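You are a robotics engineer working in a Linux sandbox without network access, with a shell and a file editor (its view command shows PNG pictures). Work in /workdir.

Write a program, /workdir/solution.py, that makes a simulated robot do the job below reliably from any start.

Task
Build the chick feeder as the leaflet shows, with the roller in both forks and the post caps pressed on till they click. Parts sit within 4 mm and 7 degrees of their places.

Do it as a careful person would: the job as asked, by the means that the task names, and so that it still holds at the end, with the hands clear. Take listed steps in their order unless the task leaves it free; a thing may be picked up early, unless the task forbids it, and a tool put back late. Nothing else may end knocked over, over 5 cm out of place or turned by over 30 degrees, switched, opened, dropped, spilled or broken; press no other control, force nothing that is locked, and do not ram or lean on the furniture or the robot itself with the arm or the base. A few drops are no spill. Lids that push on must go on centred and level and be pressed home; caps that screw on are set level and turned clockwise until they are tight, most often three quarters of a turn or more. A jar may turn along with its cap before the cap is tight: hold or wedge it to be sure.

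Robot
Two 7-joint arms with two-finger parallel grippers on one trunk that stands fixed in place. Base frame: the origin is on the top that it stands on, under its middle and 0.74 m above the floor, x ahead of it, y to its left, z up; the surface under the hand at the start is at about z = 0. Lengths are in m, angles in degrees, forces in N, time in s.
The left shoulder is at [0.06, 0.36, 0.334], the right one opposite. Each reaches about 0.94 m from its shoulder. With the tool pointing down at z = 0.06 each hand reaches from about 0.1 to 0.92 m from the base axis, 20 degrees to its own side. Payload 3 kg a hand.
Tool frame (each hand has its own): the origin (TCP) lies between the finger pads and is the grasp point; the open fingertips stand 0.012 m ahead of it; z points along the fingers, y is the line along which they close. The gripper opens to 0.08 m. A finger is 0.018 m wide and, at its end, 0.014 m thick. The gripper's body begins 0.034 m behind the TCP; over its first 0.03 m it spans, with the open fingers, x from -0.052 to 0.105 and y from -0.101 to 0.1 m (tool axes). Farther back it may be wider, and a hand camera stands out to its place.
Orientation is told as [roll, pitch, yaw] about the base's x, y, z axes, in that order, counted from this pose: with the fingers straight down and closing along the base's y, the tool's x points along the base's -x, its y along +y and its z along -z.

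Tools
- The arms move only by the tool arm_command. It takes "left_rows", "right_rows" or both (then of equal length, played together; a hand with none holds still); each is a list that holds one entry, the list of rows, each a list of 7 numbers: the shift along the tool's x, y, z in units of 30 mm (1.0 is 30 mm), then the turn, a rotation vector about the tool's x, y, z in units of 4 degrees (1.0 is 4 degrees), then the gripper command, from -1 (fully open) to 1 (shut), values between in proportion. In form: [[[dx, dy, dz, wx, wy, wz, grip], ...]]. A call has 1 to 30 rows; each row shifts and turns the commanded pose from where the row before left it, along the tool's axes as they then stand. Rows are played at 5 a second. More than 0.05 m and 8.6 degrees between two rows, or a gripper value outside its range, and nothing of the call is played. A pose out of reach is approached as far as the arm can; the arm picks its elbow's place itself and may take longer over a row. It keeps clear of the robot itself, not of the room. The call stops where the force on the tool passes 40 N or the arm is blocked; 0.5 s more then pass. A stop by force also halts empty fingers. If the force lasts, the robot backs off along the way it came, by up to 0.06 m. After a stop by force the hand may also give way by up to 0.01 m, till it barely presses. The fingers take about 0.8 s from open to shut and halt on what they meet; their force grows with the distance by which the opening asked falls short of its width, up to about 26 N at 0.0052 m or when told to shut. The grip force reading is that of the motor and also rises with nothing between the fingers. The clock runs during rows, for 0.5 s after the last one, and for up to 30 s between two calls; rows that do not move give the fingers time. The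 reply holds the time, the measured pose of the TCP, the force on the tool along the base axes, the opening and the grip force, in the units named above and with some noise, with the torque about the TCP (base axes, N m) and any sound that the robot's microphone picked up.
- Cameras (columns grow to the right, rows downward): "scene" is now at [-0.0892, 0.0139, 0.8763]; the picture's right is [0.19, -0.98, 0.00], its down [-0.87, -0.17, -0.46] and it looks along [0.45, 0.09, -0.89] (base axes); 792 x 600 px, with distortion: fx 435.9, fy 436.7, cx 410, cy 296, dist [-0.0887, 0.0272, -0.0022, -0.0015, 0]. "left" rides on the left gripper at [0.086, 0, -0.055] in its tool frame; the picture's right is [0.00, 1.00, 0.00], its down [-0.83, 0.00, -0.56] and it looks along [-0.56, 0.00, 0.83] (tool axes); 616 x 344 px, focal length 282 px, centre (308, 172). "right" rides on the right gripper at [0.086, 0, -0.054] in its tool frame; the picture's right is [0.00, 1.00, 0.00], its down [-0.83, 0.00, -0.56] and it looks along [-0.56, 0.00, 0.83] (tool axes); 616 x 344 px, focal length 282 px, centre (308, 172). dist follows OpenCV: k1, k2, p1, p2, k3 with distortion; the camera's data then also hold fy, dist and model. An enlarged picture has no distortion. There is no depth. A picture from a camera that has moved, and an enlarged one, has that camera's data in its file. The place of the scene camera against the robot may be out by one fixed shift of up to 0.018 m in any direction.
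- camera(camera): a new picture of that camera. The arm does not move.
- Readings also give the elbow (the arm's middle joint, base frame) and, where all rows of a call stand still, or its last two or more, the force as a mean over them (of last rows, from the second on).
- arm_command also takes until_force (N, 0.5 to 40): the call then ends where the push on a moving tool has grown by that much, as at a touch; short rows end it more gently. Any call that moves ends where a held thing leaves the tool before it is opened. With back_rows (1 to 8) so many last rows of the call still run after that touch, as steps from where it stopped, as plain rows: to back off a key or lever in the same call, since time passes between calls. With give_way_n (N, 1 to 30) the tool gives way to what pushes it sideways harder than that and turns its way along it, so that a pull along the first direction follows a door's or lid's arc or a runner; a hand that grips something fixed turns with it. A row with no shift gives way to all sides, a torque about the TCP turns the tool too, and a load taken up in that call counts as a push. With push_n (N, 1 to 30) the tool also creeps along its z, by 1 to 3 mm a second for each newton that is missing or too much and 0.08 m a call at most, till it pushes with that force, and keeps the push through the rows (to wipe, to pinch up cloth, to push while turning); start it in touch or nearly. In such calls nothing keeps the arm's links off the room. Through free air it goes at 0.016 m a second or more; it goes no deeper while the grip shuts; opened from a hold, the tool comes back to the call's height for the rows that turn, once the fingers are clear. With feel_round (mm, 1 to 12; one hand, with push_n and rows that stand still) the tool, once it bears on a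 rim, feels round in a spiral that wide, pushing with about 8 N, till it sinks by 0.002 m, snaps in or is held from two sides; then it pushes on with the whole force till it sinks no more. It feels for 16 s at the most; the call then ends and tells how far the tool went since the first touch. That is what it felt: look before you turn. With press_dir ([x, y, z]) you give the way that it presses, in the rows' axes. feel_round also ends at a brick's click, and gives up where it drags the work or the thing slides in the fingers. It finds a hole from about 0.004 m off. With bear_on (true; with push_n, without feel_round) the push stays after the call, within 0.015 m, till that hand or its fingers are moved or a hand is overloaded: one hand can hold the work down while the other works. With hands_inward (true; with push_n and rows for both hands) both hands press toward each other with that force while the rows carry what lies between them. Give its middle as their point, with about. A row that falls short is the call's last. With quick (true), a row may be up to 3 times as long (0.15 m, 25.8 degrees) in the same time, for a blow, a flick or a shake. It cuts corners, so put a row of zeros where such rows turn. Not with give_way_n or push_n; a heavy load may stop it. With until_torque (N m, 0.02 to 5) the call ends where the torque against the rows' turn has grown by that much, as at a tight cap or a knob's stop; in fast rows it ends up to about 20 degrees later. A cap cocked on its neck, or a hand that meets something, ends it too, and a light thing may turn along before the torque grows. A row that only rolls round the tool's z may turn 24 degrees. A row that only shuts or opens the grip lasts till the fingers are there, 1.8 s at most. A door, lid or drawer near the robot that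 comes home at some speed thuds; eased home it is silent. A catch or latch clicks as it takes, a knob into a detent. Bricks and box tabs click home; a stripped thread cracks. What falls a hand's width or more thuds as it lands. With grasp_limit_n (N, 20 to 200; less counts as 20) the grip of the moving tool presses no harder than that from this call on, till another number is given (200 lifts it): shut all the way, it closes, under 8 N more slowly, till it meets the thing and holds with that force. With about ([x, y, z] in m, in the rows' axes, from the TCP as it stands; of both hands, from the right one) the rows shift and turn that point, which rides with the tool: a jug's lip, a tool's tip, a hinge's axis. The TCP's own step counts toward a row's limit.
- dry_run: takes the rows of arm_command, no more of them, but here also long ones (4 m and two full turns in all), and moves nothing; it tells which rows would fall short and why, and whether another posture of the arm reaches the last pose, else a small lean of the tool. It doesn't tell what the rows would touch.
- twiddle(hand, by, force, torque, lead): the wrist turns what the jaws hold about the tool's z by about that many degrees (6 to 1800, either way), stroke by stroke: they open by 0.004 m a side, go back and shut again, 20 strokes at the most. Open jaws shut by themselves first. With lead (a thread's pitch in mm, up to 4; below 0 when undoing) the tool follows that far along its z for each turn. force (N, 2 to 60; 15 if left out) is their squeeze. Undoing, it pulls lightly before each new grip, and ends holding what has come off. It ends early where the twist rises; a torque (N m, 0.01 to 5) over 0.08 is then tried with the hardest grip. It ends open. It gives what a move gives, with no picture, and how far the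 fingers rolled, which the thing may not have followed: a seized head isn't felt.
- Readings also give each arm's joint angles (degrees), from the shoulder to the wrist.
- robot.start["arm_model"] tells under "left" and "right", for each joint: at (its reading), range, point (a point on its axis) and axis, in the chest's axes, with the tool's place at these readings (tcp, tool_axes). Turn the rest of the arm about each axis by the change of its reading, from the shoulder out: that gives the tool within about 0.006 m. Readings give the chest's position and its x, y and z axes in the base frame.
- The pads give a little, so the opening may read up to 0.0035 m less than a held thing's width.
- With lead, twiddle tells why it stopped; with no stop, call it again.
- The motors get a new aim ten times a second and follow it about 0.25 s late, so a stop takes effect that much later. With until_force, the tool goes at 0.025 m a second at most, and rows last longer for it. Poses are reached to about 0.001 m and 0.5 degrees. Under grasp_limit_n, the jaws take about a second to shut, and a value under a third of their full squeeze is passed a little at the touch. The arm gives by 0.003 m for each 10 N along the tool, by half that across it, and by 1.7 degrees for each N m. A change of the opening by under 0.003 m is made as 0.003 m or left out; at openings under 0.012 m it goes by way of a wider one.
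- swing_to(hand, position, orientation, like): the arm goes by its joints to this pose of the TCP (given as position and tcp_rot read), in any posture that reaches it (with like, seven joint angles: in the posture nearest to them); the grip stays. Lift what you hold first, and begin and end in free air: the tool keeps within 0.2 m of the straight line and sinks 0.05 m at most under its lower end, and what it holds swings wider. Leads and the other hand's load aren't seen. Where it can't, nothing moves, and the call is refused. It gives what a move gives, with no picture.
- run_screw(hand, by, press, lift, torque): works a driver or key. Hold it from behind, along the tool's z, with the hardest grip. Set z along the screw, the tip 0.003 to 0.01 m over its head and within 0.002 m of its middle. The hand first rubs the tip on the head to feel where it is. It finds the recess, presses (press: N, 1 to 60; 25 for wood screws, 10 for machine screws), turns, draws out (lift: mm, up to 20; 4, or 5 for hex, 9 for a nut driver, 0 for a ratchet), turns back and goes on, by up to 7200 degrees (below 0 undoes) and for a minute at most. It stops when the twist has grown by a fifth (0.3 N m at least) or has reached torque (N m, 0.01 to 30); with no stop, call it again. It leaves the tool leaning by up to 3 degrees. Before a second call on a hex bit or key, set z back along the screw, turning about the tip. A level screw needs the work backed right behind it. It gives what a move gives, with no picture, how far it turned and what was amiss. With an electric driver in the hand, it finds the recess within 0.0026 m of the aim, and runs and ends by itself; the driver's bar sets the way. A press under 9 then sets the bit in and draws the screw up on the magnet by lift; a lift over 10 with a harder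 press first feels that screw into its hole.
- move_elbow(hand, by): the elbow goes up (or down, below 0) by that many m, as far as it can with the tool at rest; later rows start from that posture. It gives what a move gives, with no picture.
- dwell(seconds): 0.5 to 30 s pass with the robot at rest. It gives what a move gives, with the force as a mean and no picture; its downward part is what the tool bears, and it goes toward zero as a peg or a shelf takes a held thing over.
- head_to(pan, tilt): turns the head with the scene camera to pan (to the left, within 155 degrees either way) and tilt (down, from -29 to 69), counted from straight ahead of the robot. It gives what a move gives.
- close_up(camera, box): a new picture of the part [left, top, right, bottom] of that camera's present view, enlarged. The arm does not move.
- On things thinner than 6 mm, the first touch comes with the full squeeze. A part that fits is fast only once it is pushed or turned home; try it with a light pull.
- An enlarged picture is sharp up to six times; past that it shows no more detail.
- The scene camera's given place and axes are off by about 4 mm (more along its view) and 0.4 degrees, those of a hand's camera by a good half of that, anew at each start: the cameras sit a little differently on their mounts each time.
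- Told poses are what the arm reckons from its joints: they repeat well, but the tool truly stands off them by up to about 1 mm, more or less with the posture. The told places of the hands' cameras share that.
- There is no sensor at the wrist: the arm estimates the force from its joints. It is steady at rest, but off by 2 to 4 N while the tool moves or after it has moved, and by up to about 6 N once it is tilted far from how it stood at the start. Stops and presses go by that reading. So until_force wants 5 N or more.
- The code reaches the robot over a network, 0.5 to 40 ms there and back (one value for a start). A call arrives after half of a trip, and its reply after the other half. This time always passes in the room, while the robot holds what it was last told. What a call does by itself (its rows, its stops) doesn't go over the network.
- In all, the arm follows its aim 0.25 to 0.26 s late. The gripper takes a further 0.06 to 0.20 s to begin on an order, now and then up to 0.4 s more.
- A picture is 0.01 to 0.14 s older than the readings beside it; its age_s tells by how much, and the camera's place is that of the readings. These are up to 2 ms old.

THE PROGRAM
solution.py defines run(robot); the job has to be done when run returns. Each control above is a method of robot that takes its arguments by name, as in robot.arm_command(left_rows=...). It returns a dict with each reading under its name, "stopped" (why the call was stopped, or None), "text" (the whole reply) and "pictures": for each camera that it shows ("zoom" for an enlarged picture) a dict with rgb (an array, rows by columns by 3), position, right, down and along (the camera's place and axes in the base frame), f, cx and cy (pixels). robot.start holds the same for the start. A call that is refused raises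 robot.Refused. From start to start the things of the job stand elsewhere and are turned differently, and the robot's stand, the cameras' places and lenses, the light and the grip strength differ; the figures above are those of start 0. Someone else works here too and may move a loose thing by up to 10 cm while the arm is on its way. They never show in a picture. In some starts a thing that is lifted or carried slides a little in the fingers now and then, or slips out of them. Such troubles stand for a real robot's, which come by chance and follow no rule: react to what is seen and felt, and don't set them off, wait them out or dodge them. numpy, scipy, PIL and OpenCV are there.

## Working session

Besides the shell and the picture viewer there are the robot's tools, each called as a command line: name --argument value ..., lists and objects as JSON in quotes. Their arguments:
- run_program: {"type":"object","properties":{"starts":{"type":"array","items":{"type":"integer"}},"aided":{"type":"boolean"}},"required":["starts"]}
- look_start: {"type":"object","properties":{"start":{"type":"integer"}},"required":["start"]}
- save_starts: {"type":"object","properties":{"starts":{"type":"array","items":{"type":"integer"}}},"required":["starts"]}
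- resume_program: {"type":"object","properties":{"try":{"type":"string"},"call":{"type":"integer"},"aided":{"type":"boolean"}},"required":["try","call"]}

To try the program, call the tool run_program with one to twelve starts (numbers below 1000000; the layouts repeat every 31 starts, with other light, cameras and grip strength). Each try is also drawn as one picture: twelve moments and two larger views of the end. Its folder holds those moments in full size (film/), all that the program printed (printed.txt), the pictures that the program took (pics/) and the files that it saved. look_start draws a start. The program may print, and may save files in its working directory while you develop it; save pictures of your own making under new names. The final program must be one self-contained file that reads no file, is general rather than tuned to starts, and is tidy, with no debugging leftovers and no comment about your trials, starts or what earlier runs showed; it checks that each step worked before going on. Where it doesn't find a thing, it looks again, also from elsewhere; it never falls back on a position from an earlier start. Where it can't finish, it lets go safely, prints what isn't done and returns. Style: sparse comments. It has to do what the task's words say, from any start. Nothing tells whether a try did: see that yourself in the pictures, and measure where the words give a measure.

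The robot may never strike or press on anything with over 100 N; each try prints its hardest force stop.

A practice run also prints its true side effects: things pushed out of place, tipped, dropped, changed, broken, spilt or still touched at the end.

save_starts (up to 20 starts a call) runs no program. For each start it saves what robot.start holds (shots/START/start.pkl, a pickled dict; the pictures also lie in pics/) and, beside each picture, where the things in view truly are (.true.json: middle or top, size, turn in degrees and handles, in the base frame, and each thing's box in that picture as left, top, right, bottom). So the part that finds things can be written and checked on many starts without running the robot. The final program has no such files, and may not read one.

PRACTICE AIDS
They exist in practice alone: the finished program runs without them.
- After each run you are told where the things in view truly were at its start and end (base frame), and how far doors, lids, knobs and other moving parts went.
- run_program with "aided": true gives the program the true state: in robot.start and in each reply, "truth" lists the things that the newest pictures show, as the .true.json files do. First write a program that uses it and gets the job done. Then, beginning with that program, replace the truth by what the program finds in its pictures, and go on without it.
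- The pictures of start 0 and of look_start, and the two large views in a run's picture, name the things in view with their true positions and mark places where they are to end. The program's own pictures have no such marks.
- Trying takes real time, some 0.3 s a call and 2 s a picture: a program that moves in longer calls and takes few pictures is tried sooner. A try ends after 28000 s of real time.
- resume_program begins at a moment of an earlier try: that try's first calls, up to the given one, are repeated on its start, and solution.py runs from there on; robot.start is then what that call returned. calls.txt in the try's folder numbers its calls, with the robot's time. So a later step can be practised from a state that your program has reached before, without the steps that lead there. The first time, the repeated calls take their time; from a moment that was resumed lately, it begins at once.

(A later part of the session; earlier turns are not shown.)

```bash
cd /workdir && cat src/f_rig.py && cat dev/dbg.py && cat dev/t108.py dev/s.sh dev/res.sh
```

```text
# ---------------------------------------------------------------- the robot

OPEN = 0.08
FINEST = np.array([MM] * 3 + [0.5 * DEG] * 3)


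class Dropped(Trouble):
    """The part has left the fingers."""


class Refusal(Trouble):
    """The robot will not make a move."""


def numbers(array):
    return np.asarray(array, float).tolist()


def raised(T, height, way=UP):
    return shift(*(way * height)) @ T


def grip_for(width):
    return float(np.clip(1 - 2 * width / OPEN, -1, 1))


class Hand:
    """One arm. T is where its tool is, aim where it was told to be, hold the part's pose in the tool's frame."""

    def __init__(self, name, arm):
        self.name, self.arm = name, arm
        self.grip, self.way, self.homes = -1.0, UP, []
        self.part = self.hold = self.held_width = self.way_out = None
        high = pose((0.45, arm.point[0, 1], 0.6)) @ POINTING_DOWN
        options = arm.postures(high)
        self.park = high, options[arm.strain(options).argmin()]

    def read(self, reply):
        def value(key):
            return np.array(reply[f"{self.name}_{key}"], float)

        self.T = pose(value("position")) @ spin(*value("tcp_rot")) @ POINTING_DOWN
        self.q, self.force = value("joint angles"), value("wrist_force")
        self.width = float(value("gripper_width"))

    def rows(self, target, count, grip):
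        """The arguments of a command that takes the tool straight to the target in that many rows."""
        rows, T, delta = [], self.aim, offset(self.aim, target) / count
        for _ in range(count):
            local = delta.reshape(2, 3) @ T[:3, :3]
            rows.append(numbers([*local[0] / 0.03, *local[1] / (4 * DEG), grip]))
            T = nudged(T, delta)
        return {f"{self.name}_rows": [rows]}

    def empty(self):
        return self.width < self.held_width - min(self.held_width / 2, 6 * MM)

    def load(self):
        return [(self.part.shape, self.hold)] if self.part else []

    def blocks(self):
        """The hand and the arm as boxes that block a view."""
        return hand_at(self.T, self.width) + [(KNUCKLE, shift(*ball)) for ball in self.arm.place(self.q[None])[1][0]]

    def body(self):
        """Middles and radii of balls round the whole arm, its hand and what it holds."""
        middles, radii = beads(hand_at(np.eye(4), self.width) + self.load())
        return np.vstack([self.arm.place(self.q[None])[1][0], carry(self.T, middles)]), np.r_[self.arm.radius, radii]


class Rig:
    """Moves the hands and takes pictures."""

    def __init__(self, robot):
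        self.robot, self.mounts, self.balance, self.allowed, self.heard = robot, Mounts(), {}, {}, ""
        start = robot.start
        chest = pose(start["chest position"], np.array(start["chest axes"]).T)
        self.hands = [Hand(name, Arm(start["arm_model"][name], chest)) for name in HANDS]
        self.trunk = [(MAST, np.eye(4))] + [(FOOT, shift(*hand.arm.point[0, :2])) for hand in self.hands]
        self.note(start)
        for hand in self.hands:
            hand.aim = hand.T
            hand.lens = carry(inverse(hand.T), start["pictures"][hand.name]["position"])

    def note(self, reply):
        for hand in self.hands:
            hand.read(reply)
        self.heard += str(reply.get("heard") or "")
        return reply

    def clicked(self):
        return "snap" in self.heard or "click" in self.heard

    def other(self, hand):
        return self.hands[hand.name == HANDS[0]]

    def moved(self, hand, reply, aim):
        self.note(reply)
        hand.aim = hand.T if aim is None or reply["stopped"] or "out of reach" in reply["text"] else aim
        if hand.part and hand.empty():
            raise Dropped(f"the {hand.part.shape.name} slipped out of the fingers")
        return reply["stopped"]

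    def glide(self, hand, target, step=0.025, **options):
        """A straight move. Tells why it was stopped, if it was."""
        distance, angle = apart(hand.aim, target)
        count = int(np.clip(np.ceil(max(distance / step, angle / min(7.0, 300 * step))), 1, 30))
        reply = self.robot.arm_command(**hand.rows(target, count, hand.grip), **options)
        return self.moved(hand, reply, target)

    def allows(self, hand, poses, width, margin):
        """Whether the robot, which keeps its own distance from the arms' feet, lets the hand get to all the poses."""
        for T, foot in itertools.product(poses, self.trunk[1:]):
            nearer = raised(T, margin, unit((foot[1] - T)[:3, 3] * (1, 1, 0)))
            key = (hand.name, round(width, 3), *np.round(nearer, 3).ravel())
            if key not in self.allowed and Solids(hand_at(nearer, width)).gap(Solids([foot])) < 0.03:
                text = self.robot.dry_run(**hand.rows(nearer, 1, grip_for(width)))["text"]
                self.allowed[key] = "no clear posture" not in text or "other arm" in text
            if not self.allowed.get(key, True):
                return False
        return True

    def go(self, hand, target, **options):
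        """A straight move through free air, which has to arrive."""
        stopped = self.glide(hand, target, **options)
        distance, angle = apart(hand.T, target)
        if distance > 2 * MM or angle > 1.5:
            hand.aim = hand.T
        if distance > 8 * MM or angle > 4:
            raise (Trouble if stopped else Refusal)(f"the {hand.name} hand fell short by {distance / MM:.0f} mm")

    def trim(self, hand, target, point=(0, 0, 0)):
        """Brings a point of the tool as near to its place at the target as the arm's finest steps allow."""
        for _ in range(3):
            delta = np.rint(offset(hand.T, target) / FINEST * 0.9) * FINEST
            delta[:3] = 0
            delta[:3] = np.rint((carry(target, point) - carry(nudged(hand.T, delta), point)) / MM * 0.95) * MM
            if not delta.any() or self.glide(hand, nudged(hand.aim, delta), step=0.01):
                return

    def feel(self, hand, **options):
        """Presses straight down from where the tool is."""
        down = numbers(-UP @ hand.T[:3, :3])
        rows = [[0.0] * 6 + [hand.grip]] * 5
        return self.moved(hand, self.robot.arm_command(**{f"{hand.name}_rows": [rows]}, press_dir=down, **options), None)

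    def jaws(self, hand, width):
        grip = grip_for(width)
        if grip != hand.grip:
            hand.grip = grip
            self.note(self.robot.arm_command(**{f"{hand.name}_rows": [[[0.0] * 6 + [grip]] * 2]}))

    def swing(self, hand, T, q):
        angles = Rotation.from_matrix((T @ inverse(POINTING_DOWN))[:3, :3]).as_euler("xyz", degrees=True)
        try:
            reply = self.robot.swing_to(hand=hand.name, position=numbers(T[:3, 3]), orientation=numbers(angles),
                                        like=numbers(q))
        except self.robot.Refused as refusal:
            raise Refusal(f"the {hand.name} arm cannot swing there: {refusal}")
        if self.moved(hand, reply, T):
            raise Trouble(f"the {hand.name} arm was stopped on its way")

    def view(self, picture, camera):
        blockers = list(self.trunk)
        for hand in self.hands:
            if camera == hand.name:
                blockers += hand_at(hand.T, hand.width, boom=False)
                picture = dict(picture, position=carry(hand.T, hand.lens))  # the tool's reading is the finer one
            else:
                blockers += hand.blocks()
        return View(picture, camera, self.mounts.mend[camera], blockers, self.balance.get(camera, 1.0))

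    def look(self, camera):
        return self.view(self.robot.camera(camera=camera)["pictures"][camera], camera)

    def zoom(self, frame):
        return self.view(self.robot.close_up(camera="scene", box=[int(e) for e in frame])["pictures"]["zoom"], "scene")

    def overview(self):
        """The whole table from the head, put together from enlarged pictures."""
        self.head = self.look("scene")
        view = copy.copy(self.head)
        width, height = view.size * 0.4
        far, near = np.clip(view.project([(0.72, 0, 0), (-0.05, 0, 0)])[0][:, 1], 0, view.size[1])
        frames = [(left, top, left + width, top + height)
                  for top in (far, near - height) for left in np.linspace(0, view.size[0] - width, 3)]
        view.sharpen([self.zoom(frame) for frame in frames], 2.5)
        return view

    def close_up(self, points):
        """An enlarged picture of these points from the head."""
        camera = self.head
        pixels = camera.project(points)[0]
        half = np.maximum(np.ptp(pixels, axis=0) / 2 + 12, camera.size / 12)
        half = min((half / camera.size).max(), 0.5) * camera.size
        middle = np.clip((pixels.min(0) + pixels.max(0)) / 2, half, camera.size - half)
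        return self.zoom([*(middle - half), *(middle + half)])


import pickle,time,traceback,warnings; warnings.simplefilter("ignore")
LOG=[]; TXT=open('log.txt','w'); STATE={}
def say(*a): print(*a,file=TXT,flush=True)
def f3(v,k=1000,n=1): return '['+' '.join('%.*f'%(n,x*k) for x in v)+']'
def fT(T): return f3(T[:3,3])+f3(Rotation.from_matrix(T[:3,:3]).as_euler('xyz',degrees=True),1)
def fd(A,B): d=offset(A,B); return f3(d[:3],1000,2)+f3(d[3:],1/DEG,2)
class Spy:
    def __init__(s,robot): s.r=robot; s.start=robot.start; s.Refused=robot.Refused; s.n=0; s.t=0
    def __getattr__(s,name):
        f=getattr(s.r,name)
        def call(**kw):
            s.n+=1
            try: r=f(**kw)
            except s.r.Refused as e: say('  #%d REFUSED'%s.n,name,kw if name!='arm_command' else '',e); raise
            s.t=r.get('time_s',s.t); job=STATE['job']
            if name in('camera','close_up'):
                p=list(r['pictures'].values())[0]; q=dict(p); q['jpg']=cv2.imencode('.png',q.pop('rgb'),[cv2.IMWRITE_PNG_COMPRESSION,1])[1]
                hs={h.name:h for h in job.rig.hands}
                if kw['camera'] in hs: q['position']=carry(hs[kw['camera']].T,hs[kw['camera']].lens)
                LOG.append(dict(q,cam=kw['camera'],tag=STATE.get('tag',''),truth=r.get('truth'),call=s.n,mend=dict(job.rig.mounts.mend),balance=dict(job.rig.balance),
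                    hands={h.name:(h.T.copy(),h.width,h.q,h.part and h.part.shape.name,h.hold) for h in job.rig.hands},
                    base=job.room and job.room.base,parts=job.room and [(p.shape.name,p.T,p.built,p.held) for p in job.room.parts]))
                STATE['truth']=r.get('truth')
            elif name in('arm_command','swing_to'):
                h=kw.get('hand') or ('left' if 'left_rows' in kw else 'right'); opt={k:v for k,v in kw.items() if not k.endswith('rows') and k not in('hand','position','orientation','like','press_dir')}
                ex=[l for l in r['text'].split('\n') if not l.startswith(('left_','right_','chest','head','time_s','stopped','right joints','left joints','truth'))]
                if name=='swing_to':
                    d=np.abs(np.array(r[h+'_joint angles'])-kw['like']).max()
                    if d>8: ex.append('posture off %.0f: %s vs %s'%(d,r[h+'_joint angles'],np.round(kw['like'])))
                if r['stopped'] or opt or ex: say('  #%d t=%.0f %s %s'%(s.n,s.t,name[:5],h[0]),opt,f3(r[h+'_position']),'F',r[h+'_wrist_force'],'w',r[h+'_gripper_width'],(r['stopped'] or '')[:100],str(ex)[:260] if ex else '')
            return r
        return call
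def wrap(cls,name,before=None,after=None):
    f=getattr(cls,name)
    def g(self,*a,**k):
        if before: before(self,*a,**k)
        r=f(self,*a,**k)
        if after: after(self,r,*a,**k)
        return r
    setattr(cls,name,g)
def tag(t): STATE['tag']=t
def true_of(shape,T):
    names={'trough':'feed trough','hoop':'wire hoop','divider':'trough divider','post':'forked post','roller':'guard roller','cap':'post cap','base':'feeder base'}
    c=carry(T,(0,0,.048) if shape is HOOP else shape.middle); xs=[x for x in STATE.get('truth') or [] if x['name']==names[shape.name]]
    if not xs: return ''
    x=min(xs,key=lambda x:np.linalg.norm(x['centre']-c)); return 'err%s tilt %s'%(f3(c-x['centre']),x['tilt'])
def plan_text(pl):
    g=pl.grasp; return '%s %s cost %.1f tool %s part %s'%(pl.part.shape.name,pl.hand.name,pl.cost,fT(g.T@POINTING_DOWN),fT(pl.part.T))
wrap(Job,'pick',lambda j,pl:(tag('pick '+pl.part.shape.name),say('#%d t=%.0f PICK'%(j.rig.robot.n,j.rig.robot.t),plan_text(pl))),lambda j,r,pl:say('  held',f3([pl.hand.width]),'hold vs nominal',fd(inverse(pl.grasp.shut),pl.hand.hold)))
wrap(Job,'sight',lambda j,h,p,*a,**k:STATE.update(was=p.T),lambda j,r,h,p,*a,**k:say('  sight pic',len(LOG)-1,'%.2f %.2f'%(r.supports[-1],r.lengthwise),fd(STATE['was'],p.T),true_of(p.shape,p.T)))
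FITS=[]
wrap(Fit,'__init__',None,lambda f,r,*a,**k:(FITS.append(f),len(FITS)>20 and FITS.pop(0)))
wrap(Job,'in_fingers',lambda *a:FITS.clear(),lambda j,r,*a:STATE.update(fit=r,fits=list(FITS)))
def after_measure(j,_,h,step,*a,**k):
    fit=STATE['fit']; T=h.T@h.hold; say('  measure pic',len(LOG)-len(fit.supports),'sup',f3(fit.supports,1,2),f3([f.support for f in STATE['fits']],100,0),'dhold',fd(h.T@STATE['was'],T),'vs seat',fd(j.seat(step,T),T),'dbase',f3(offset(STATE['b'],j.room.base)[:3],1000,2),true_of(step.shape,T))
wrap(Job,'measure',lambda j,h,step,*a,**k:(tag('measure '+step.shape.name),STATE.update(was=h.hold,b=j.room.base)),after_measure)
wrap(Job,'lower',None,lambda j,r,h,step,*a,**k:say('  lower ->%.1f (entry %.0f)'%(j.height(h,step)*1000,step.entry*1000),r))
wrap(Job,'build',None,lambda j,r,step:step.part and say('  BUILT',step.shape.name,'%.2f'%FITS[-1].support,fd(j.seat(step,step.part.T),step.part.T),true_of(step.shape,step.part.T)))
wrap(Job,'survey',None,lambda j,r:say('SURVEY t=%.0f base'%j.rig.robot.t,fT(j.room.base),[p.shape.name[0] for p in j.room.parts],{c:fT(m) for c,m in j.rig.mounts.mend.items()},[s[0][0] for s in j.rig.mounts.sightings]))
ALL={s.name:s for s in (BASE,TROUGH,DIVIDER,HOOP,POST,ROLLER,CAP,LEAFLET,STAND)}; ALL.update({'rack '+k.name:v for k,v in RACKS.items()}); NAME={v:k for k,v in ALL.items()}
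def save_state(j):
    r=j.room; st=dict(low=r.low,high=r.high,base=r.base,fixed=[(NAME.get(s,s.boxes),T) for s,T in r.fixed],parts=[dict(vars(p),shape=p.shape.name,failed=[],views=[]) for p in r.parts],
        steps=[r.parts.index(s.part) if s.part else None for s in j.steps],mounts=vars(j.rig.mounts),balance=j.rig.balance,n=j.rig.robot.n,t=j.rig.robot.t,lens=[h.lens for h in j.rig.hands],hands=[(h.aim,h.grip) for h in j.rig.hands])
    pickle.dump(st,open('state_%d.pkl'%j.rig.robot.n,'wb'))
def load_state(j,st):
    rig=j.rig; j.room=r=Room(rig.trunk,st['low'],st['high']); j.planner=Planner(rig,r); r.base=st['base']; r.fixed=[(ALL[n] if isinstance(n,str) else Shape('fixture',n),T) for n,T in st['fixed']]
    for d in st['parts']:
        p=Part(ALL[d['shape']],d['T'],None); vars(p).update(d,shape=p.shape); p.rest=p.rest[2,3] if isinstance(p.rest,np.ndarray) else p.rest; r.parts.append(p)
    for s,i in zip(j.steps,st['steps']): s.part=None if i is None else r.parts[i]
    vars(rig.mounts).update(st['mounts']); rig.balance=st['balance']; rig.robot.n=st['n']
    for h,(a,g) in zip(rig.hands,st['hands']): h.aim,h.grip=a,g
    for h,l in zip(rig.hands,st['lens']): h.lens=l
    rig.head=rig.look('scene')
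wrap(Job,'build',lambda j,step:save_state(j))
wrap(Job,'watch',None,lambda j,r,h:say('  watch',len(r),'t=%.0f'%j.rig.robot.t))
wrap(Job,'enter',None,lambda j,r,h,step,a:say('  enter',a,r,'%.1f'%((j.height(h,step)-step.entry)*1000)))
wrap(Job,'fetch',lambda j,p,*a:say('FETCH',p.shape.name,fT(p.T)),lambda j,r,p,*a:say('  fetched',r,fT(p.T)))
wrap(Job,'review',lambda j:tag('review'),lambda j,r:say('  REVIEWED t=%.0f pic %d'%(j.rig.robot.t,len(LOG)),[(p.shape.name,f3(p.T[:3,3],n=0)) for p in j.room.parts if not p.built and p.shape is not HOOP],'missing',[s.name for s in GRASPS if j.missing(s)]))
_ff=find_fallen
_tu=tumbled
def tumbled(shape,views,*a):
    T,s=_tu(shape,views,*a); say('  tumbled',len(views),'%.2f'%s,fT(T),true_of(shape,T)); return T,s
wrap(Job,'hand_over',lambda j,g,pl:(tag('over '+pl.part.shape.name),say('#%d t=%.0f OVER'%(j.rig.robot.n,j.rig.robot.t),plan_text(pl))),lambda j,r,g,pl:say('  handed over',f3([pl.hand.width]),'hold vs nominal',fd(inverse(pl.grasp.shut),pl.hand.hold)))
wrap(Planner,'relay',lambda *a:STATE.update(cpu=time.process_time()),lambda p,r,*a:say('  relay',r and '%.1f'%r.cost,'cpu %.1f'%(time.process_time()-STATE['cpu'])))
def find_fallen(shape,views,*a):
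    t=time.process_time(); f=_ff(shape,views,*a); f and say('  fallen',shape.name,'pic',len(LOG)-1,'views',len(views),'%.2f'%f.support,f3(f.supports,1,2),fT(f.T),true_of(shape,f.T),'cpu %.1f'%(time.process_time()-t)); return f
wrap(Job,'retrieve',lambda j,p,v:(tag('retrieve '+p.shape.name),j.missing(p.shape) and say('  RETRIEVE',p.shape.name,'pic',len(LOG),fT(p.T),p.rest)))
_init=Trouble.__init__
def _ti(self,*a): _init(self,*a); say('  !!',type(self).__name__,*a)
Trouble.__init__=_ti
_Jinit=Job.__init__
def _ji(self,robot): STATE['job']=self; _Jinit(self,robot)
Job.__init__=_ji
_run=run
def run(robot):
    spy=Spy(robot); t=time.time()
    if 'RESUMES' in globals():
        spy.start=dict(robot.start,**robot.dwell(seconds=0.5)); spy.start['pictures']={n:dict(position=(0,0,0)) for n in HANDS}
        STATE['resume']=R=min(RESUMES,key=lambda R:abs(R['t']-spy.start['time_s'])/300+sum(np.linalg.norm(a[:3,3]-spy.start[n+'_position']) for n,(a,g) in zip(HANDS,R['hands']))*10); R['n']+=1
    try: _run(spy)
    except Exception: say(traceback.format_exc()); print(traceback.format_exc()[-70:])
    finally:
        pickle.dump(LOG,open('log.pkl','wb')); say('END t=%.0f calls %d real %.0f cpu %.0f'%(spy.t,spy.n,time.time()-t,time.process_time()))
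wrap(Planner,'rescue',lambda *a:STATE.update(cpu=time.process_time()),lambda p,r,*a:say('  rescue',r and '%.1f'%r.cost,r and fT(r.seat),'cpu %.1f'%(time.process_time()-STATE['cpu'])))

_work=Job.work
def _w(self):
    try: _work(self)
    except Trouble: raise
    except Exception: say(traceback.format_exc()); raise
Job.work=_w
_complete=Job.complete
Job.complete=lambda self,step: step.part or _complete(self,step)

def final_check(spy):
    th=spy.camera(camera='scene').get('truth')
    if not th: return
    b=[x for e in LOG for x in e['truth'] or [] if x['name']=='feeder base']; out=[]
    if not b: return
    B=shift(*b[0]['centre'][:2],0)@spin(z=b[0]['yaw'])
    P={'feed trough':([0],51),'trough divider':(DIVIDER_AT,63),'wire hoop':(HOOP_AT,64),'forked post':(POST_AT,86.5),'guard roller':([0],136),'post cap':(POST_AT,160)}
    for n,(xs,z) in P.items():
        c=[x for x in th if x['name']==n]
        e=[min([np.linalg.norm(carry(B,np.array([a,0,z])*MM)-x['centre'])*1000 for x in c] or [99]) for a in xs]
        out.append('%s %.1f/%d'%(n.split()[-1],max(e),max([x['tilt'] for x in c] or [99])))
    say('FINAL',*out)
_leave=Job.leave
def _l(self): _leave(self); final_check(self.rig.robot)
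Job.leave=_l
wrap(Job,'let_go',lambda j,h:say('  let go, spring %.1f'%(apart(h.aim,h.T)[0]*1000)))
_allows=Rig.allows
def _al(self,*a):
    n=self.robot.n; r=_allows(self,*a)
    if self.robot.n>n: STATE['dry']=STATE.get('dry',0)+self.robot.n-n; STATE['dryno']=STATE.get('dryno',0)+(not r)
    return r
Rig.allows=_al
wrap(Job,'pick',lambda j,pl:STATE.get('dry') and say('  dry runs',STATE.pop('dry'),'refused',STATE.pop('dryno')))
import pickle,sys,glob,re,numpy as np,collections
C=collections.Counter();R=collections.Counter();D=collections.Counter();X=collections.Counter();odd=[]
for d in sorted(sum([glob.glob('/workdir/runs/%s_*'%p) for p in sys.argv[1:]],[])):
    try: txt=open(d+'/log.txt').read(); L=pickle.load(open(d+'/log.pkl','rb'))
    except Exception: continue
    if txt.count('BUILT')!=13: continue
    last={};first=None
    for e in L:
        th=e['truth'] or []
        for n in ('feeder base','guard roller'):
            for x in th:
                if x['name']==n: last[n]=np.array(x['centre'])*1000
        if 'feeder base' not in last: continue
        b=last['feeder base']
        for x in th:
            if x['name']=='post cap':
                c=np.array(x['centre'])*1000-b
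                if abs(c[2]-141)<1.5 and abs(c[0])<10: last[np.sign(c[1])]=c
        if first is None and 'guard roller' in last and abs(last['guard roller'][2]-136)<1.5 and abs(last['guard roller'][0]-b[0])<5: first=round(last['guard roller'][1]-b[1])
    if first is None or 1 not in last or -1 not in last: continue
    r=round(last['guard roller'][1]-b[1]); R[abs(r)]+=1; D[abs(r-first)]+=1
    cs=[round(abs(last[s][1])-143) for s in (-1,1)]
    for s in (-1,1): X[abs(round(last[s][0]))]+=1
    for c in cs: C[c]+=1
    if max(map(abs,cs))>=2 or abs(r)>=3: odd.append('%s roller %d->%d caps %s hooks %d'%(d[-12:],first,r,cs,len(re.findall(r'lower ->.*\(entry 8\) True',txt))))
for n,c in (('cap outward',C),('cap across',X),('roller',R),('roller drift',D)): print(n,sorted(c.items()))
print('\n'.join(odd))
#!/bin/sh
# s.sh RUNPREFIX : short summary of each log of that call
for d in /workdir/runs/$1*/; do echo "== $(basename $d) built $(grep -c BUILT $d/log.txt) snaps $(grep -c snap $d/log.txt) $(tail -1 $d/log.txt)"; grep -E "!!|REFUSED|FINAL|FETCH|fetched|Error|enter [1-9]|enter . False|thud|missing \['" $d/log.txt | sed 's/^ *//' | cut -c1-${W:-110} | uniq -c | sed 's/^ *1 / /' | head -${N:-10}; done
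#!/bin/sh
# res.sh "RUN:CALL RUN:CALL ..." [extras] : logging build that goes on from runs/RUN/state_CALL.pkl (picked by the robot's time)
cd /workdir
python3 - $1 > /tmp/blob.py <<'P'
import sys,base64,pickle,re
sts=[]
for a in sys.argv[1:]:
    run,call=a.split(':'); st=pickle.load(open(f'runs/{run}/state_{call}.pkl','rb'))
    st['t']=float(re.search(r'#%s t=(\d+)'%call,open(f'runs/{run}/log.txt').read()).group(1)) if 't' not in st else st['t']; sts.append(st)
print("\nimport base64\nRESUMES=pickle.loads(base64.b64decode(%r))\nJob.survey=lambda j: load_state(j,STATE['resume'])"%base64.b64encode(pickle.dumps(sts)))
P
shift; dev/build.sh dev/dbg.py /tmp/blob.py "$@"
```

```bash
cd /workdir && cat src/c_vision.py && sed -n 1,97p src/a_head.py
```

```text
# ---------------------------------------------------------------- pictures and edge fitting

GAMMA = 2.2


class View:
    """A picture without distortion, with its camera's pose and what stood in the way."""

    def __init__(self, picture, camera, mend=None, blockers=(), balance=1.0):
        self.camera, self.blockers, self.balance = camera, list(blockers), balance
        self.f, self.centre = picture["f"], np.array([picture["cx"], picture["cy"]])
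        rgb = np.ascontiguousarray(picture["rgb"])
        if "dist" in picture:
            lens = np.array([[self.f, 0, self.centre[0]], [0, picture["fy"], self.centre[1]], [0, 0, 1]])
            plain = lens.copy()
            plain[1, 1] = self.f
            rgb = cv2.undistort(rgb, lens, np.asarray(picture["dist"], float), None, plain)
        self.rgb = rgb
        self.size = np.array(rgb.shape[1::-1])
        axes = np.column_stack([picture[k] for k in ("right", "down", "along")])
        self.told = pose(picture["position"], Rotation.from_matrix(axes).as_matrix())
        self.T = self.told if mend is None else self.told @ mend
        self._smooth = None

    @property
    def eye(self):
        return self.T[:3, 3]

    def project(self, points):
        local = (np.asarray(points, float) - self.eye) @ self.T[:3, :3]
        depth = np.maximum(local[..., 2], 1e-4)
        return local[..., :2] / depth[..., None] * self.f + self.centre - 0.5, depth

    def rays(self, pixels):
        flat = (np.asarray(pixels, float) + 0.5 - self.centre) / self.f
        return np.concatenate([flat, np.ones_like(flat[..., :1])], -1) @ self.T[:3, :3].T

    def at_height(self, pixels, z):
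        rays = self.rays(pixels)
        return self.eye + rays * ((z - self.eye[2]) / np.minimum(rays[..., 2:], -1e-3))

    def shows(self, pixels, margin=2):
        return ((pixels > margin) & (pixels < self.size - 1 - margin)).all(-1)

    def sharpen(self, tiles, zoom):
        """Enlarges this picture and lays enlarged pictures of its parts over it."""
        self.f, self.centre, self.size = self.f * zoom, self.centre * zoom, (self.size * zoom).astype(int)
        whole = cv2.resize(self.rgb, tuple(self.size), interpolation=cv2.INTER_CUBIC)
        self.rgb = whole.copy()
        for tile in tiles:
            corners = (tile.size - 1) * np.array([[0, 0], [1, 0], [1, 1], [0, 1]])
            there = self.project(self.eye + tile.rays(corners))[0]
            warp = cv2.getPerspectiveTransform(np.float32(corners), np.float32(there))
            patch = cv2.warpPerspective(tile.rgb, warp, tuple(self.size))
            inside = cv2.warpPerspective(np.ones(tile.size[::-1], np.float32), warp, tuple(self.size)) > 0.999
            self.rgb[inside] = np.minimum(patch[inside] * (whole[inside].mean() / patch[inside].mean()), 255)

    def covered(self, things):
        mask = np.zeros(self.size[::-1], np.uint8)
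        for shape, T in things:
            for corners in carry(T, shape.corners).reshape(-1, 8, 3):
                pixels, depth = self.project(corners)
                if depth.min() > 5 * MM:
                    cv2.fillConvexPoly(mask, cv2.convexHull(pixels.astype(np.int32)), 1)
        return mask > 0

    def marks(self, tint):
        """1 where the picture has that tint, -1 where it has not, 0 where something is in the way."""
        rgb = cv2.GaussianBlur(self.rgb.astype(np.float32), (0, 0), 0.8) * np.float32(self.balance)
        marks = 2 * cv2.morphologyEx(np.uint8(tint(rgb)), cv2.MORPH_OPEN, np.ones((3, 3))).astype(np.int8) - 1
        marks[self.covered(self.blockers)] = marks[[0, -1]] = marks[:, [0, -1]] = 0
        return marks

    def read(self, image, points):
        pixels = np.clip(np.rint(self.project(points)[0]), 0, self.size - 1).astype(int)
        return image[pixels[..., 1], pixels[..., 0]]

    def sample(self, pixels):
        """Brightness and two colour differences at a grid of pixels."""
        if self._smooth is None:
            mix = np.array([[0.3, 0.5, 0.2], [0.9, -0.9, 0.0], [0.3, 0.3, -0.6]], np.float32)
            self._smooth = cv2.GaussianBlur((self.rgb.astype(np.float32) / 255) ** GAMMA, (0, 0), 0.8) @ mix.T
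        pixels = pixels.astype(np.float32)
        return cv2.remap(self._smooth, pixels[..., 0], pixels[..., 1], cv2.INTER_LINEAR,
                         borderMode=cv2.BORDER_REPLICATE)


class Edges:
    """The colour steps that pictures show across the visible edges of a shape at one pose.

    A nudge has two more numbers here: how much wider than it is the outline seems, in m and in pixels.
    """

    PEAKS = 5
    SWELL = np.array([0.15 * MM, 0.3])

    def __init__(self, shape, T, views, cov, others=()):
        own, rest = Solids([(shape, T)]), list(others)
        found = [self.gather(shape, T, view, cov, own, Solids(rest + view.blockers)) for view in views]
        counts = [len(f[0]) for f in found]
        self.view = np.repeat(np.arange(len(views)), counts)
        self.slope, self.steps, self.strength, self.grain, self.weight, self.line, self.points = (
            np.concatenate(column) for column in zip(*found))

    def gather(self, shape, T, view, cov, own, rest):
        points, tangent = carry(T, shape.spots), shape.tangent @ T[:3, :3].T
        normal = unit(np.cross(tangent, points - view.eye))
        points = points + normal * shape.radius[:, None]
        normal = unit(np.cross(tangent, points - view.eye))
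        sight = unit(points - view.eye)
        pixels, depth = view.project(points)
        length = np.linalg.norm(np.cross(tangent, sight), axis=1)
        keep = view.shows(pixels) & (length > 0.15)
        index = np.flatnonzero(keep)
        probe = points[index] + (normal * np.sign(shape.radius)[:, None] - 2 * sight)[index] * (
            0.42 * np.abs(shape.radius[index, None]))
        index = index[~own.hide(view.eye, probe, -0.15 * MM) & ~rest.hide(view.eye, points[index] - sight[index] * MM)]
        if not len(index):
            empty = np.zeros((0, self.PEAKS))
            return np.zeros((0, 8)), empty, empty, empty[:, 0], empty[:, 0], np.zeros(0, int), np.zeros((0, 3))
        points, tangent, normal, pixels = points[index], tangent[index], normal[index], pixels[index]

        lengthwise = (view.project(points + tangent * 1e-4)[0] - pixels) / 1e-4
        across = unit(lengthwise)[:, ::-1] * (1, -1)
        scale = (((view.project(points + normal * 1e-4)[0] - pixels) / 1e-4) * across).sum(1)
        across, scale = across * np.sign(scale)[:, None], np.abs(scale)
        slope = np.hstack([normal, np.cross(points - T[:3, 3], normal)])
        reach = np.clip((3 * np.sqrt(((slope @ cov) * slope).sum(1)) + 0.7 * MM) * scale, 4, 120)
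        covered = [own.hide(view.eye, view.eye + 3 * (points + side * MM * normal - view.eye)) for side in (-0.5, 0.5)]
        outward = np.where(shape.radius[index], np.sign(shape.radius[index]), 1.0 * covered[0] - covered[1])
        slope = np.column_stack([slope, outward, outward / scale])
        ticks = np.arange(-int(reach.max()) - 2, int(reach.max()) + 3)

        line = pixels[:, None] + ticks[None, :, None] * across[:, None]
        stride = lengthwise * np.minimum(shape.run[index], 12 / np.linalg.norm(lengthwise, axis=1))[:, None]
        profile = np.mean([view.sample(line + k * stride[:, None]) for k in (-0.4, -0.2, 0, 0.2, 0.4)], axis=0)
        change = np.linalg.norm(profile[:, 2:] - profile[:, :-2], axis=2) / 2
        light = GAMMA * (cv2.blur(profile[:, 1:-1, 0], (9, 1)) ** (1 / GAMMA) + 0.1) ** GAMMA
        left, middle, right = change[:, :-2], change[:, 1:-1], change[:, 2:]
        contrast = (middle / light[:, 1:-1]) ** 2
        peak = (middle > left) & (middle >= right) & (np.abs(ticks[2:-2]) <= reach[:, None]) & view.shows(line[:, 2:-2], 1)
        strength = np.where(peak, contrast / (contrast + 0.035 ** 2), 0)
        place = ticks[2:-2] + np.clip(0.5 * (left - right) / np.minimum(left - 2 * middle + right, -1e-6), -0.5, 0.5)
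        best = np.argsort(-strength, axis=1)[:, :self.PEAKS]
        steps = np.take_along_axis(place, best, 1) / scale[:, None]
        grain = np.hypot(0.12 * MM, 0.4 / scale)
        seen = shape.run[index] * length[index]
        weight = seen / np.sqrt(np.bincount(shape.line[index], seen)[shape.line[index]] * 10 * MM)
        return slope, steps, np.take_along_axis(strength, best, 1), grain, weight, shape.line[index], points

    def match(self, deltas, blur):
        """For each nudge and edge spot: the step that suits best, and how well."""
        miss = self.steps[None] - (deltas @ self.slope.T)[..., None]
        width = np.hypot(blur, 1.5 * self.grain)[None, :, None]
        fit = self.strength[None] * np.exp(-0.5 * (miss / width).astype(np.float32) ** 2)
        best = fit.argmax(2)[..., None]
        return np.take_along_axis(miss, best, 2)[..., 0], np.take_along_axis(fit, best, 2)[..., 0]

    def solve(self, starts, blurs, mean, information):
        deltas, mean = np.pad(starts, ((0, 0), (0, 8 - starts.shape[1]))), np.pad(mean, (0, 2))
        information = block_diag(information, *self.SWELL ** -2)
        outer = (self.slope[:, :, None] * self.slope[:, None]).reshape(-1, 64)
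        for blur in blurs:
            miss, fit = self.match(deltas, blur)
            weight = fit * self.weight / (self.grain ** 2 + blur ** 2)
            known = (weight @ outer).reshape(-1, 8, 8) + information
            pull = (weight * miss) @ self.slope + (mean - deltas) @ information
            deltas = deltas + np.linalg.solve(known, pull[..., None])[..., 0]
        score = self.match(deltas, blurs[-1])[1] @ self.weight
        score -= 0.05 * (((deltas - mean) @ information) * (deltas - mean)).sum(1)
        return deltas, score, known


class Fit:
    """The pose of a shape that suits the pictures best, from a guess and its covariance.

    `support` is the share of its visible edges (`extent` in all) that the pictures confirm, `supports` the same
    for each picture, `lengthwise` for the edges that tell where it lies along its own x.
    """

    def __init__(self, shape, guess, cov, views, others=(), tries=120):
        self.T, self.cov, self.support, self.lengthwise, self.extent = guess, cov, 0.0, 0.0, 0.0
        self.supports = np.zeros(len(views))
        information = np.linalg.inv(cov)
        noise = np.random.default_rng(0).standard_normal((tries, 6))
        noise[0] = 0
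        for share, count in ((1.0, tries), (0.3, tries // 3), (0.05, 1)):
            edges = Edges(shape, self.T, views, cov * share ** 2, others)
            if len(edges.weight) < 4:
                return
            reach = np.sqrt(((edges.slope[:, :6] @ cov) * edges.slope[:, :6]).sum(1).mean()) * share
            starts = noise[:max(count, 1)] @ np.linalg.cholesky(cov).T * share
            mean = offset(self.T, guess)
            deltas, score, _ = edges.solve(starts, [0.5 * reach, 0.35 * reach, 0.25 * reach, 0.15 * reach], mean, information)
            deltas = deltas[np.argsort(-score)[:12]]
            deltas, score, known = edges.solve(deltas, [0.1 * reach, 0.05 * reach, 0, 0, 0], mean, information)
            best = score.argmax()
            self.T, self.cov = nudged(self.T, deltas[best, :6]), np.linalg.inv(known[best])[:6, :6]
        confirmed = edges.match(deltas[best][None], 0.25 * MM)[1][0] * edges.weight
        self.extent = edges.weight.sum()
        self.support = confirmed.sum() / self.extent
        self.supports = np.bincount(edges.view, confirmed, len(views)) / (
            np.bincount(edges.view, edges.weight, len(views)) + 1e-9)
        telling = (edges.slope[:, :3] @ self.T[:3, 0]) ** 2
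        self.lengthwise = (confirmed @ telling + 0.2) / (edges.weight @ telling + 0.4)


class Mounts:
    """How the cameras truly sit and where the base is, from every sighting of the base so far."""

    CAMERAS = ("left", "right", "scene")

    def __init__(self):
        self.sightings = []
        self.mend = {camera: np.eye(4) for camera in self.CAMERAS}
        self.base = None

    def add(self, view, fit):
        seen = view.told @ inverse(view.T) @ fit.T
        self.sightings.append((view.camera, view.told, seen, fit.cov))
        level = pose((*seen[:2, 3], BASE_HEIGHT)) @ spin(z=np.arctan2(seen[1, 0], seen[0, 0]) / DEG)
        priors = [spread(1.8, 0.25), spread(1.8, 0.25), spread(12, 0.7), spread((100, 100, 0.5), (0.03, 0.03, 10))]
        known, pull = np.zeros((24, 24)), np.zeros(24)
        for i, prior in enumerate(priors):
            known[6 * i:6 * i + 6, 6 * i:6 * i + 6] = np.linalg.inv(prior)
        for camera, told, seen, cov in self.sightings:
            arm = lever(seen[:3, 3] - told[:3, 3])
            slope = np.zeros((6, 24))
            i = 6 * self.CAMERAS.index(camera)
            slope[:, i:i + 6] = -arm @ np.kron(np.eye(2), told[:3, :3])
            slope[:, 18:] = np.eye(6)
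            weight = np.linalg.inv(4 * cov + arm @ spread(0.4, 0.06) @ arm.T)
            known += slope.T @ weight @ slope
            pull += slope.T @ weight @ offset(level, seen)
        solution = np.linalg.solve(known, pull).reshape(4, 6)
        self.mend = {camera: nudged(np.eye(4), delta) for camera, delta in zip(self.CAMERAS, solution)}
        self.base = nudged(level, solution[3])
"""Builds the chick feeder: trough, dividers, hoops, posts, roller, caps.

Poses are 4x4 matrices in the base frame. Parts are found by colour, located by fitting
their edges to pictures, and measured again in the fingers just before they go in.
"""
import copy
import itertools
from collections import namedtuple

import cv2
import numpy as np
from scipy.linalg import block_diag
from scipy.spatial.distance import cdist
from scipy.spatial.transform import Rotation

MM = 0.001
DEG = np.pi / 180
HANDS = ("left", "right")
UP = np.array([0.0, 0.0, 1.0])


class Trouble(Exception):
    """A step did not work out."""


# ---------------------------------------------------------------- poses

def pose(position=(0, 0, 0), rotation=None):
    T = np.eye(4)
    T[:3, 3] = position
    if rotation is not None:
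        T[:3, :3] = rotation
    return T


def turn(vector):
    return Rotation.from_rotvec(vector).as_matrix()


def spin(x=0.0, y=0.0, z=0.0):
    return pose(rotation=Rotation.from_euler("xyz", [x, y, z], degrees=True).as_matrix())


def shift(x=0.0, y=0.0, z=0.0):
    return pose((x, y, z))


def inverse(T):
    return pose(-T[:3, :3].T @ T[:3, 3], T[:3, :3].T)


def carry(T, points):
    return np.asarray(points, float) @ T[:3, :3].T + T[:3, 3]


def nudged(T, delta):
    """T shifted by delta[:3] and turned about its own origin by delta[3:], in base axes."""
    return pose(T[:3, 3] + delta[:3], turn(delta[3:]) @ T[:3, :3])


def offset(A, B):
    """The nudge that takes A to B."""
    return np.r_[B[:3, 3] - A[:3, 3], Rotation.from_matrix(B[:3, :3] @ A[:3, :3].T).as_rotvec()]


def apart(A, B):
    """Distance in m and angle in degrees between two poses."""
    d = offset(A, B)
    return np.linalg.norm(d[:3]), np.linalg.norm(d[3:]) / DEG


def heading_of(T):
    return np.arctan2(T[1, 0], T[0, 0]) / DEG


def unit(v):
    v = np.asarray(v, float)
    return v / np.maximum(np.linalg.norm(v, axis=-1, keepdims=True), 1e-12)


def spread(mm, degrees, axes=None):
    """Covariance of a pose from its standard deviations along and about the given axes."""
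    C = np.diag(np.r_[np.broadcast_to(mm, 3) * MM, np.broadcast_to(degrees, 3) * DEG] ** 2)
    if axes is None:
        return C
    A = np.kron(np.eye(2), axes[:3, :3])
    return A @ C @ A.T


def lever(arm):
    """Takes a nudge about one point to the same motion about the point that lies arm from it."""
    A = np.eye(6)
    A[:3, 3:] = np.cross(np.eye(3), arm).T
    return A


POINTING_DOWN = spin(y=180)
```

```bash
cd /workdir && tail -40 runs/077_start281/log.txt | cut -c1-220; ls runs/077_start281 | head -40; tail -3 runs/077_start281/calls.txt; cat dev/ed.py dev/lg.py dev/off.py
```

```text
  #439 t=496 arm_c r {'until_force': 10} [386.8 -152.6 166.9] F [-0.7, 0.0, 8.7] w 0.0329  
  lower ->0.4 (entry 8) False
  #440 t=500 arm_c r {'until_force': 24} [386.4 -153.0 165.6] F [-0.7, 1.0, 3.7] w 0.0329 stopped in row 13 (right hand): the force on the tool changed by as much as was asked; the commanded ['heard: snap']
  let go, spring 0.0
  BUILT cap 0.80 [0.00 0.00 0.00][0.00 0.00 0.00] err[0.9 0.4 0.3] tilt 0
#444 t=503 PICK cap left cost 2.7 tool [0.0 0.0 15.0][0.0 -0.0 -110.0] part [268.2 -94.2 0.0][0.0 0.0 139.2]
  sight pic 152 0.78 0.67 [-0.88 0.30 -0.25][-0.02 -0.04 -1.13] err[0.3 0.1 -0.2] tilt 0
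  sight pic 153 0.76 0.70 [-0.00 -0.18 0.80][-0.03 0.04 0.02] err[0.3 -0.1 0.5] tilt 0
  #453 t=516 arm_c l {'until_force': 7} [267.9 -94.0 16.0] F [0.1, 0.9, -0.8] w 0.0614  
  sight pic 154 0.77 0.72 [0.27 0.18 -0.43][0.06 0.04 0.00] err[0.6 0.1 0.1] tilt 0
  held [32.9] hold vs nominal [0.30 0.04 -0.32][-0.13 0.13 0.21]
  measure pic 155 sup [0.82 0.00] [18 59 82] dhold [6.74 0.29 -1.23][0.03 0.02 -0.37] vs seat [7.89 0.20 52.00][-0.19 0.24 -0.72] dbase [-1.38 0.88 -0.12] err[2.6 0.1 -1.7] tilt 0
  #463 t=528 arm_c l {'until_force': 8} [377.7 133.5 178.9] F [-0.2, 0.2, -0.2] w 0.0329  
  measure pic 157 sup [0.82 0.00] [82 83 83] dhold [-0.04 -0.06 -0.05][0.05 0.19 -0.28] vs seat [-0.95 0.39 11.64][-0.06 0.08 -0.22] dbase [0.32 -0.67 0.05] err[2.2 -0.2 -1.0] tilt 0
  #468 t=531 arm_c l {'until_force': 6} [379.8 132.0 173.5] F [-0.6, 0.6, 0.5] w 0.0329 stopped in row 8 (left hand): the force on the tool changed by as much as was asked; the commanded p 
  lower ->6.2 (entry 8) True
  #473 t=536 arm_c l {'until_force': 8} [383.3 128.0 177.7] F [-0.1, -0.7, 5.1] w 0.0329  
  #474 t=537 arm_c l {'until_force': 8} [380.5 131.4 178.4] F [1.9, -2.8, 8.2] w 0.0329  
  #475 t=538 arm_c l {'until_force': 8} [378.0 133.3 176.8] F [1.9, -2.4, 9.1] w 0.0329  
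  #476 t=540 arm_c l {'until_force': 8} [376.6 134.8 174.1] F [1.5, -1.8, 10.0] w 0.0329  
  #477 t=541 arm_c l {'until_force': 8} [378.2 132.6 173.7] F [0.2, -0.2, 9.3] w 0.0329  
  enter 0 False -1.5
  measure pic 159 sup [0.83 0.00] [83 83 83] dhold [0.19 -0.01 0.23][0.03 -0.13 -0.11] vs seat [-1.62 -0.89 9.76][0.61 -0.01 0.07] dbase [0.92 -0.00 0.10] err[2.5 0.1 -1.8] tilt 0
  watch 1 t=550
  measure pic 161 sup [0.85 0.00 0.63] [59 76 76] dhold [-1.94 -0.05 1.11][-0.08 0.03 -0.05] vs seat [-0.66 -0.18 13.54][0.07 0.15 0.23] dbase [-0.99 0.45 -0.09] err[1.2 0.2 -0.2] tilt 1
  #490 t=554 arm_c l {'until_force': 6} [381.2 134.4 173.6] F [-0.4, -0.4, 0.8] w 0.0329 stopped in row 6 (left hand): the force on the tool changed by as much as was asked; the commanded p 
  lower ->7.7 (entry 8) True
  #495 t=558 arm_c l {'until_force': 8} [375.0 131.2 173.9] F [0.1, 1.5, -0.4] w 0.0329  
  #496 t=559 arm_c l {'until_force': 8} [378.5 134.7 173.4] F [-1.3, 0.7, -0.3] w 0.0329  
  #497 t=561 arm_c l {'until_force': 8} [380.3 136.4 171.6] F [-0.4, -0.5, -0.3] w 0.0329  
  #498 t=562 arm_c l {'until_force': 8} [381.2 138.1 169.3] F [-0.5, 0.6, -1.1] w 0.0329  
  #499 t=564 arm_c l {'until_force': 8} [379.4 135.7 168.2] F [-0.1, 0.4, -0.5] w 0.0329  
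  enter 1 True -5.6
  #500 t=565 arm_c l {'until_force': 10} [380.2 135.1 166.6] F [-0.4, 0.2, 6.8] w 0.0329  
  lower ->0.8 (entry 8) False
  #501 t=568 arm_c l {'until_force': 24} [380.6 134.6 165.5] F [-0.1, -0.3, 3.0] w 0.0329 stopped in row 12 (left hand): the force on the tool changed by as much as was asked; the commanded  ['heard: snap']
  let go, spring 0.0
  BUILT cap 0.73 [0.00 0.00 0.00][0.00 0.00 0.00] err[-0.2 0.4 0.3] tilt 1
FINAL trough 1.0/0 divider 1.0/0 hoop 2.0/3 post 1.1/1 roller 4.0/0 cap 2.0/1
END t=574 calls 507 real 747 cpu 55
calls.txt
film
film.png
log.pkl
log.txt
pics
printed.txt
solution.py
state_103.pkl
state_133.pkl
state_163.pkl
state_195.pkl
state_227.pkl
state_263.pkl
state_294.pkl
state_323.pkl
state_35.pkl
state_355.pkl
state_394.pkl
state_414.pkl
state_444.pkl
state_69.pkl
505 571.9 s camera
506 574.1 s swing_to
507 574.1 s camera
def edit(p,pairs):
    p='/workdir/'+p; s=open(p).read()
    for a,b in pairs:
        assert s.count(a)==1,(p,s.count(a),a)
        s=s.replace(a,b)
    open(p,'w').write(s)
def between(p,a,b,new):
    p='/workdir/'+p; s=open(p).read(); i=s.index(a); j=s.index(b,i) if b else len(s)
    open(p,'w').write(s[:i]+new+s[j:])
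from truth import *
import sys
SH={s.name:s for s in (BASE,TROUGH,DIVIDER,HOOP,POST,ROLLER,CAP)}
_arms=None
def logof(run):
    d=sorted(glob.glob(f'/workdir/runs/{run}/log.pkl'))[-1]; return pickle.load(open(d,'rb'))
def viewof(e):
    global _arms
    if _arms is None:
        st=start(0); chest=pose(st["chest position"], np.array(st["chest axes"]).T); _arms={n:Arm(st['arm_model'][n],chest) for n in HANDS}
    p=dict(e,rgb=cv2.imdecode(e['jpg'],1)); cam=e['cam']; B=[(MAST,np.eye(4))]+[(FOOT,shift(0.06,y)) for y in(-.36,.36)]
    for n,(T,w,q,_,_) in e['hands'].items():
        B+=hand_at(T,w,boom=cam!=n)
        if cam!=n: B+=[(KNUCKLE,shift(*b)) for b in _arms[n].place(q[None])[1][0]]
    return View(p,cam,e['mend'][cam],B,e['balance'].get(cam,1.0))
def things_of(e):
    P=[(SH[n],T) for n,T,b,h in e['parts'] or [] if not h]+([(BASE,e['base'])] if e['base'] is not None else [])
    H=[(SH[n],T@hold) for T,w,q,n,hold in e['hands'].values() if n]
    return P,H
if __name__=='__main__':
    L=logof(sys.argv[1]); ims=[]; over=sys.argv[2][-1]=='o'
    for k in sys.argv[4:]:
        e=L[int(k)]; v=viewof(e); im=v.rgb.copy(); P,H=things_of(e)
        if over:
            for sh,T in P+H: im=draw(v,sh,T,[x for x in P+H if x[1] is not T],im,(255,255,0) if any(T is t for _,t in H) else (255,0,255))
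        if im.shape[0]>400: im=cv2.resize(im,None,fx=400/im.shape[0],fy=400/im.shape[0],interpolation=cv2.INTER_AREA)
        cv2.putText(im,k+' '+e['tag'],(5,20),0,0.6,(255,255,0),1); ims.append(im)
    show(ims,int(sys.argv[2].rstrip('o')),float(sys.argv[3]))
from lg import *
import re
class FakeRobot:
    Refused=Exception
    def __init__(s,st): s.start=st
ALL={s.name:s for s in (BASE,TROUGH,DIVIDER,HOOP,POST,ROLLER,CAP,LEAFLET,STAND)}; ALL.update({'rack '+k.name:v for k,v in RACKS.items()})
def job_at(run,pic,L=None):
    """the job as it stood at that logged picture"""
    L=L or logof(run); e=L[pic]; d=sorted(glob.glob(f'/workdir/runs/{run}/log.pkl'))[-1][:-7]
    calls=sorted(int(re.findall(r'state_(\d+)',f)[0]) for f in glob.glob(d+'state_*.pkl')); c=max([x for x in calls if x<=e['call']] or calls[:1])
    st=pickle.load(open(d+'state_%d.pkl'%c,'rb'))
    j=Job(FakeRobot(start(0))); rig=j.rig; j.room=r=Room(rig.trunk,st['low'],st['high']); j.planner=Planner(rig,r); r.base=e['base']; r.fixed=[(ALL[n] if isinstance(n,str) else Shape('fixture',n),T) for n,T in st['fixed']]
    for n,T,b,h in e['parts']:
        p=Part(ALL[n],T,None); p.rest=None if b else LOOKS[p.shape].rest[2,3]; p.built,p.held=b,h; r.parts.append(p)
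        if b: min((s for s in j.steps if s.shape is p.shape),key=lambda s:apart(r.base@s.place,T)[0]).part=p
    for h in rig.hands:
        h.T,h.width,h.q,n,h.hold=e['hands'][h.name]; h.aim=h.T
        h.part=next((p for p in r.parts if p.held and p.shape.name==n),None)
    vars(rig.mounts).update(st['mounts']); rig.balance=st['balance']
    return j
```

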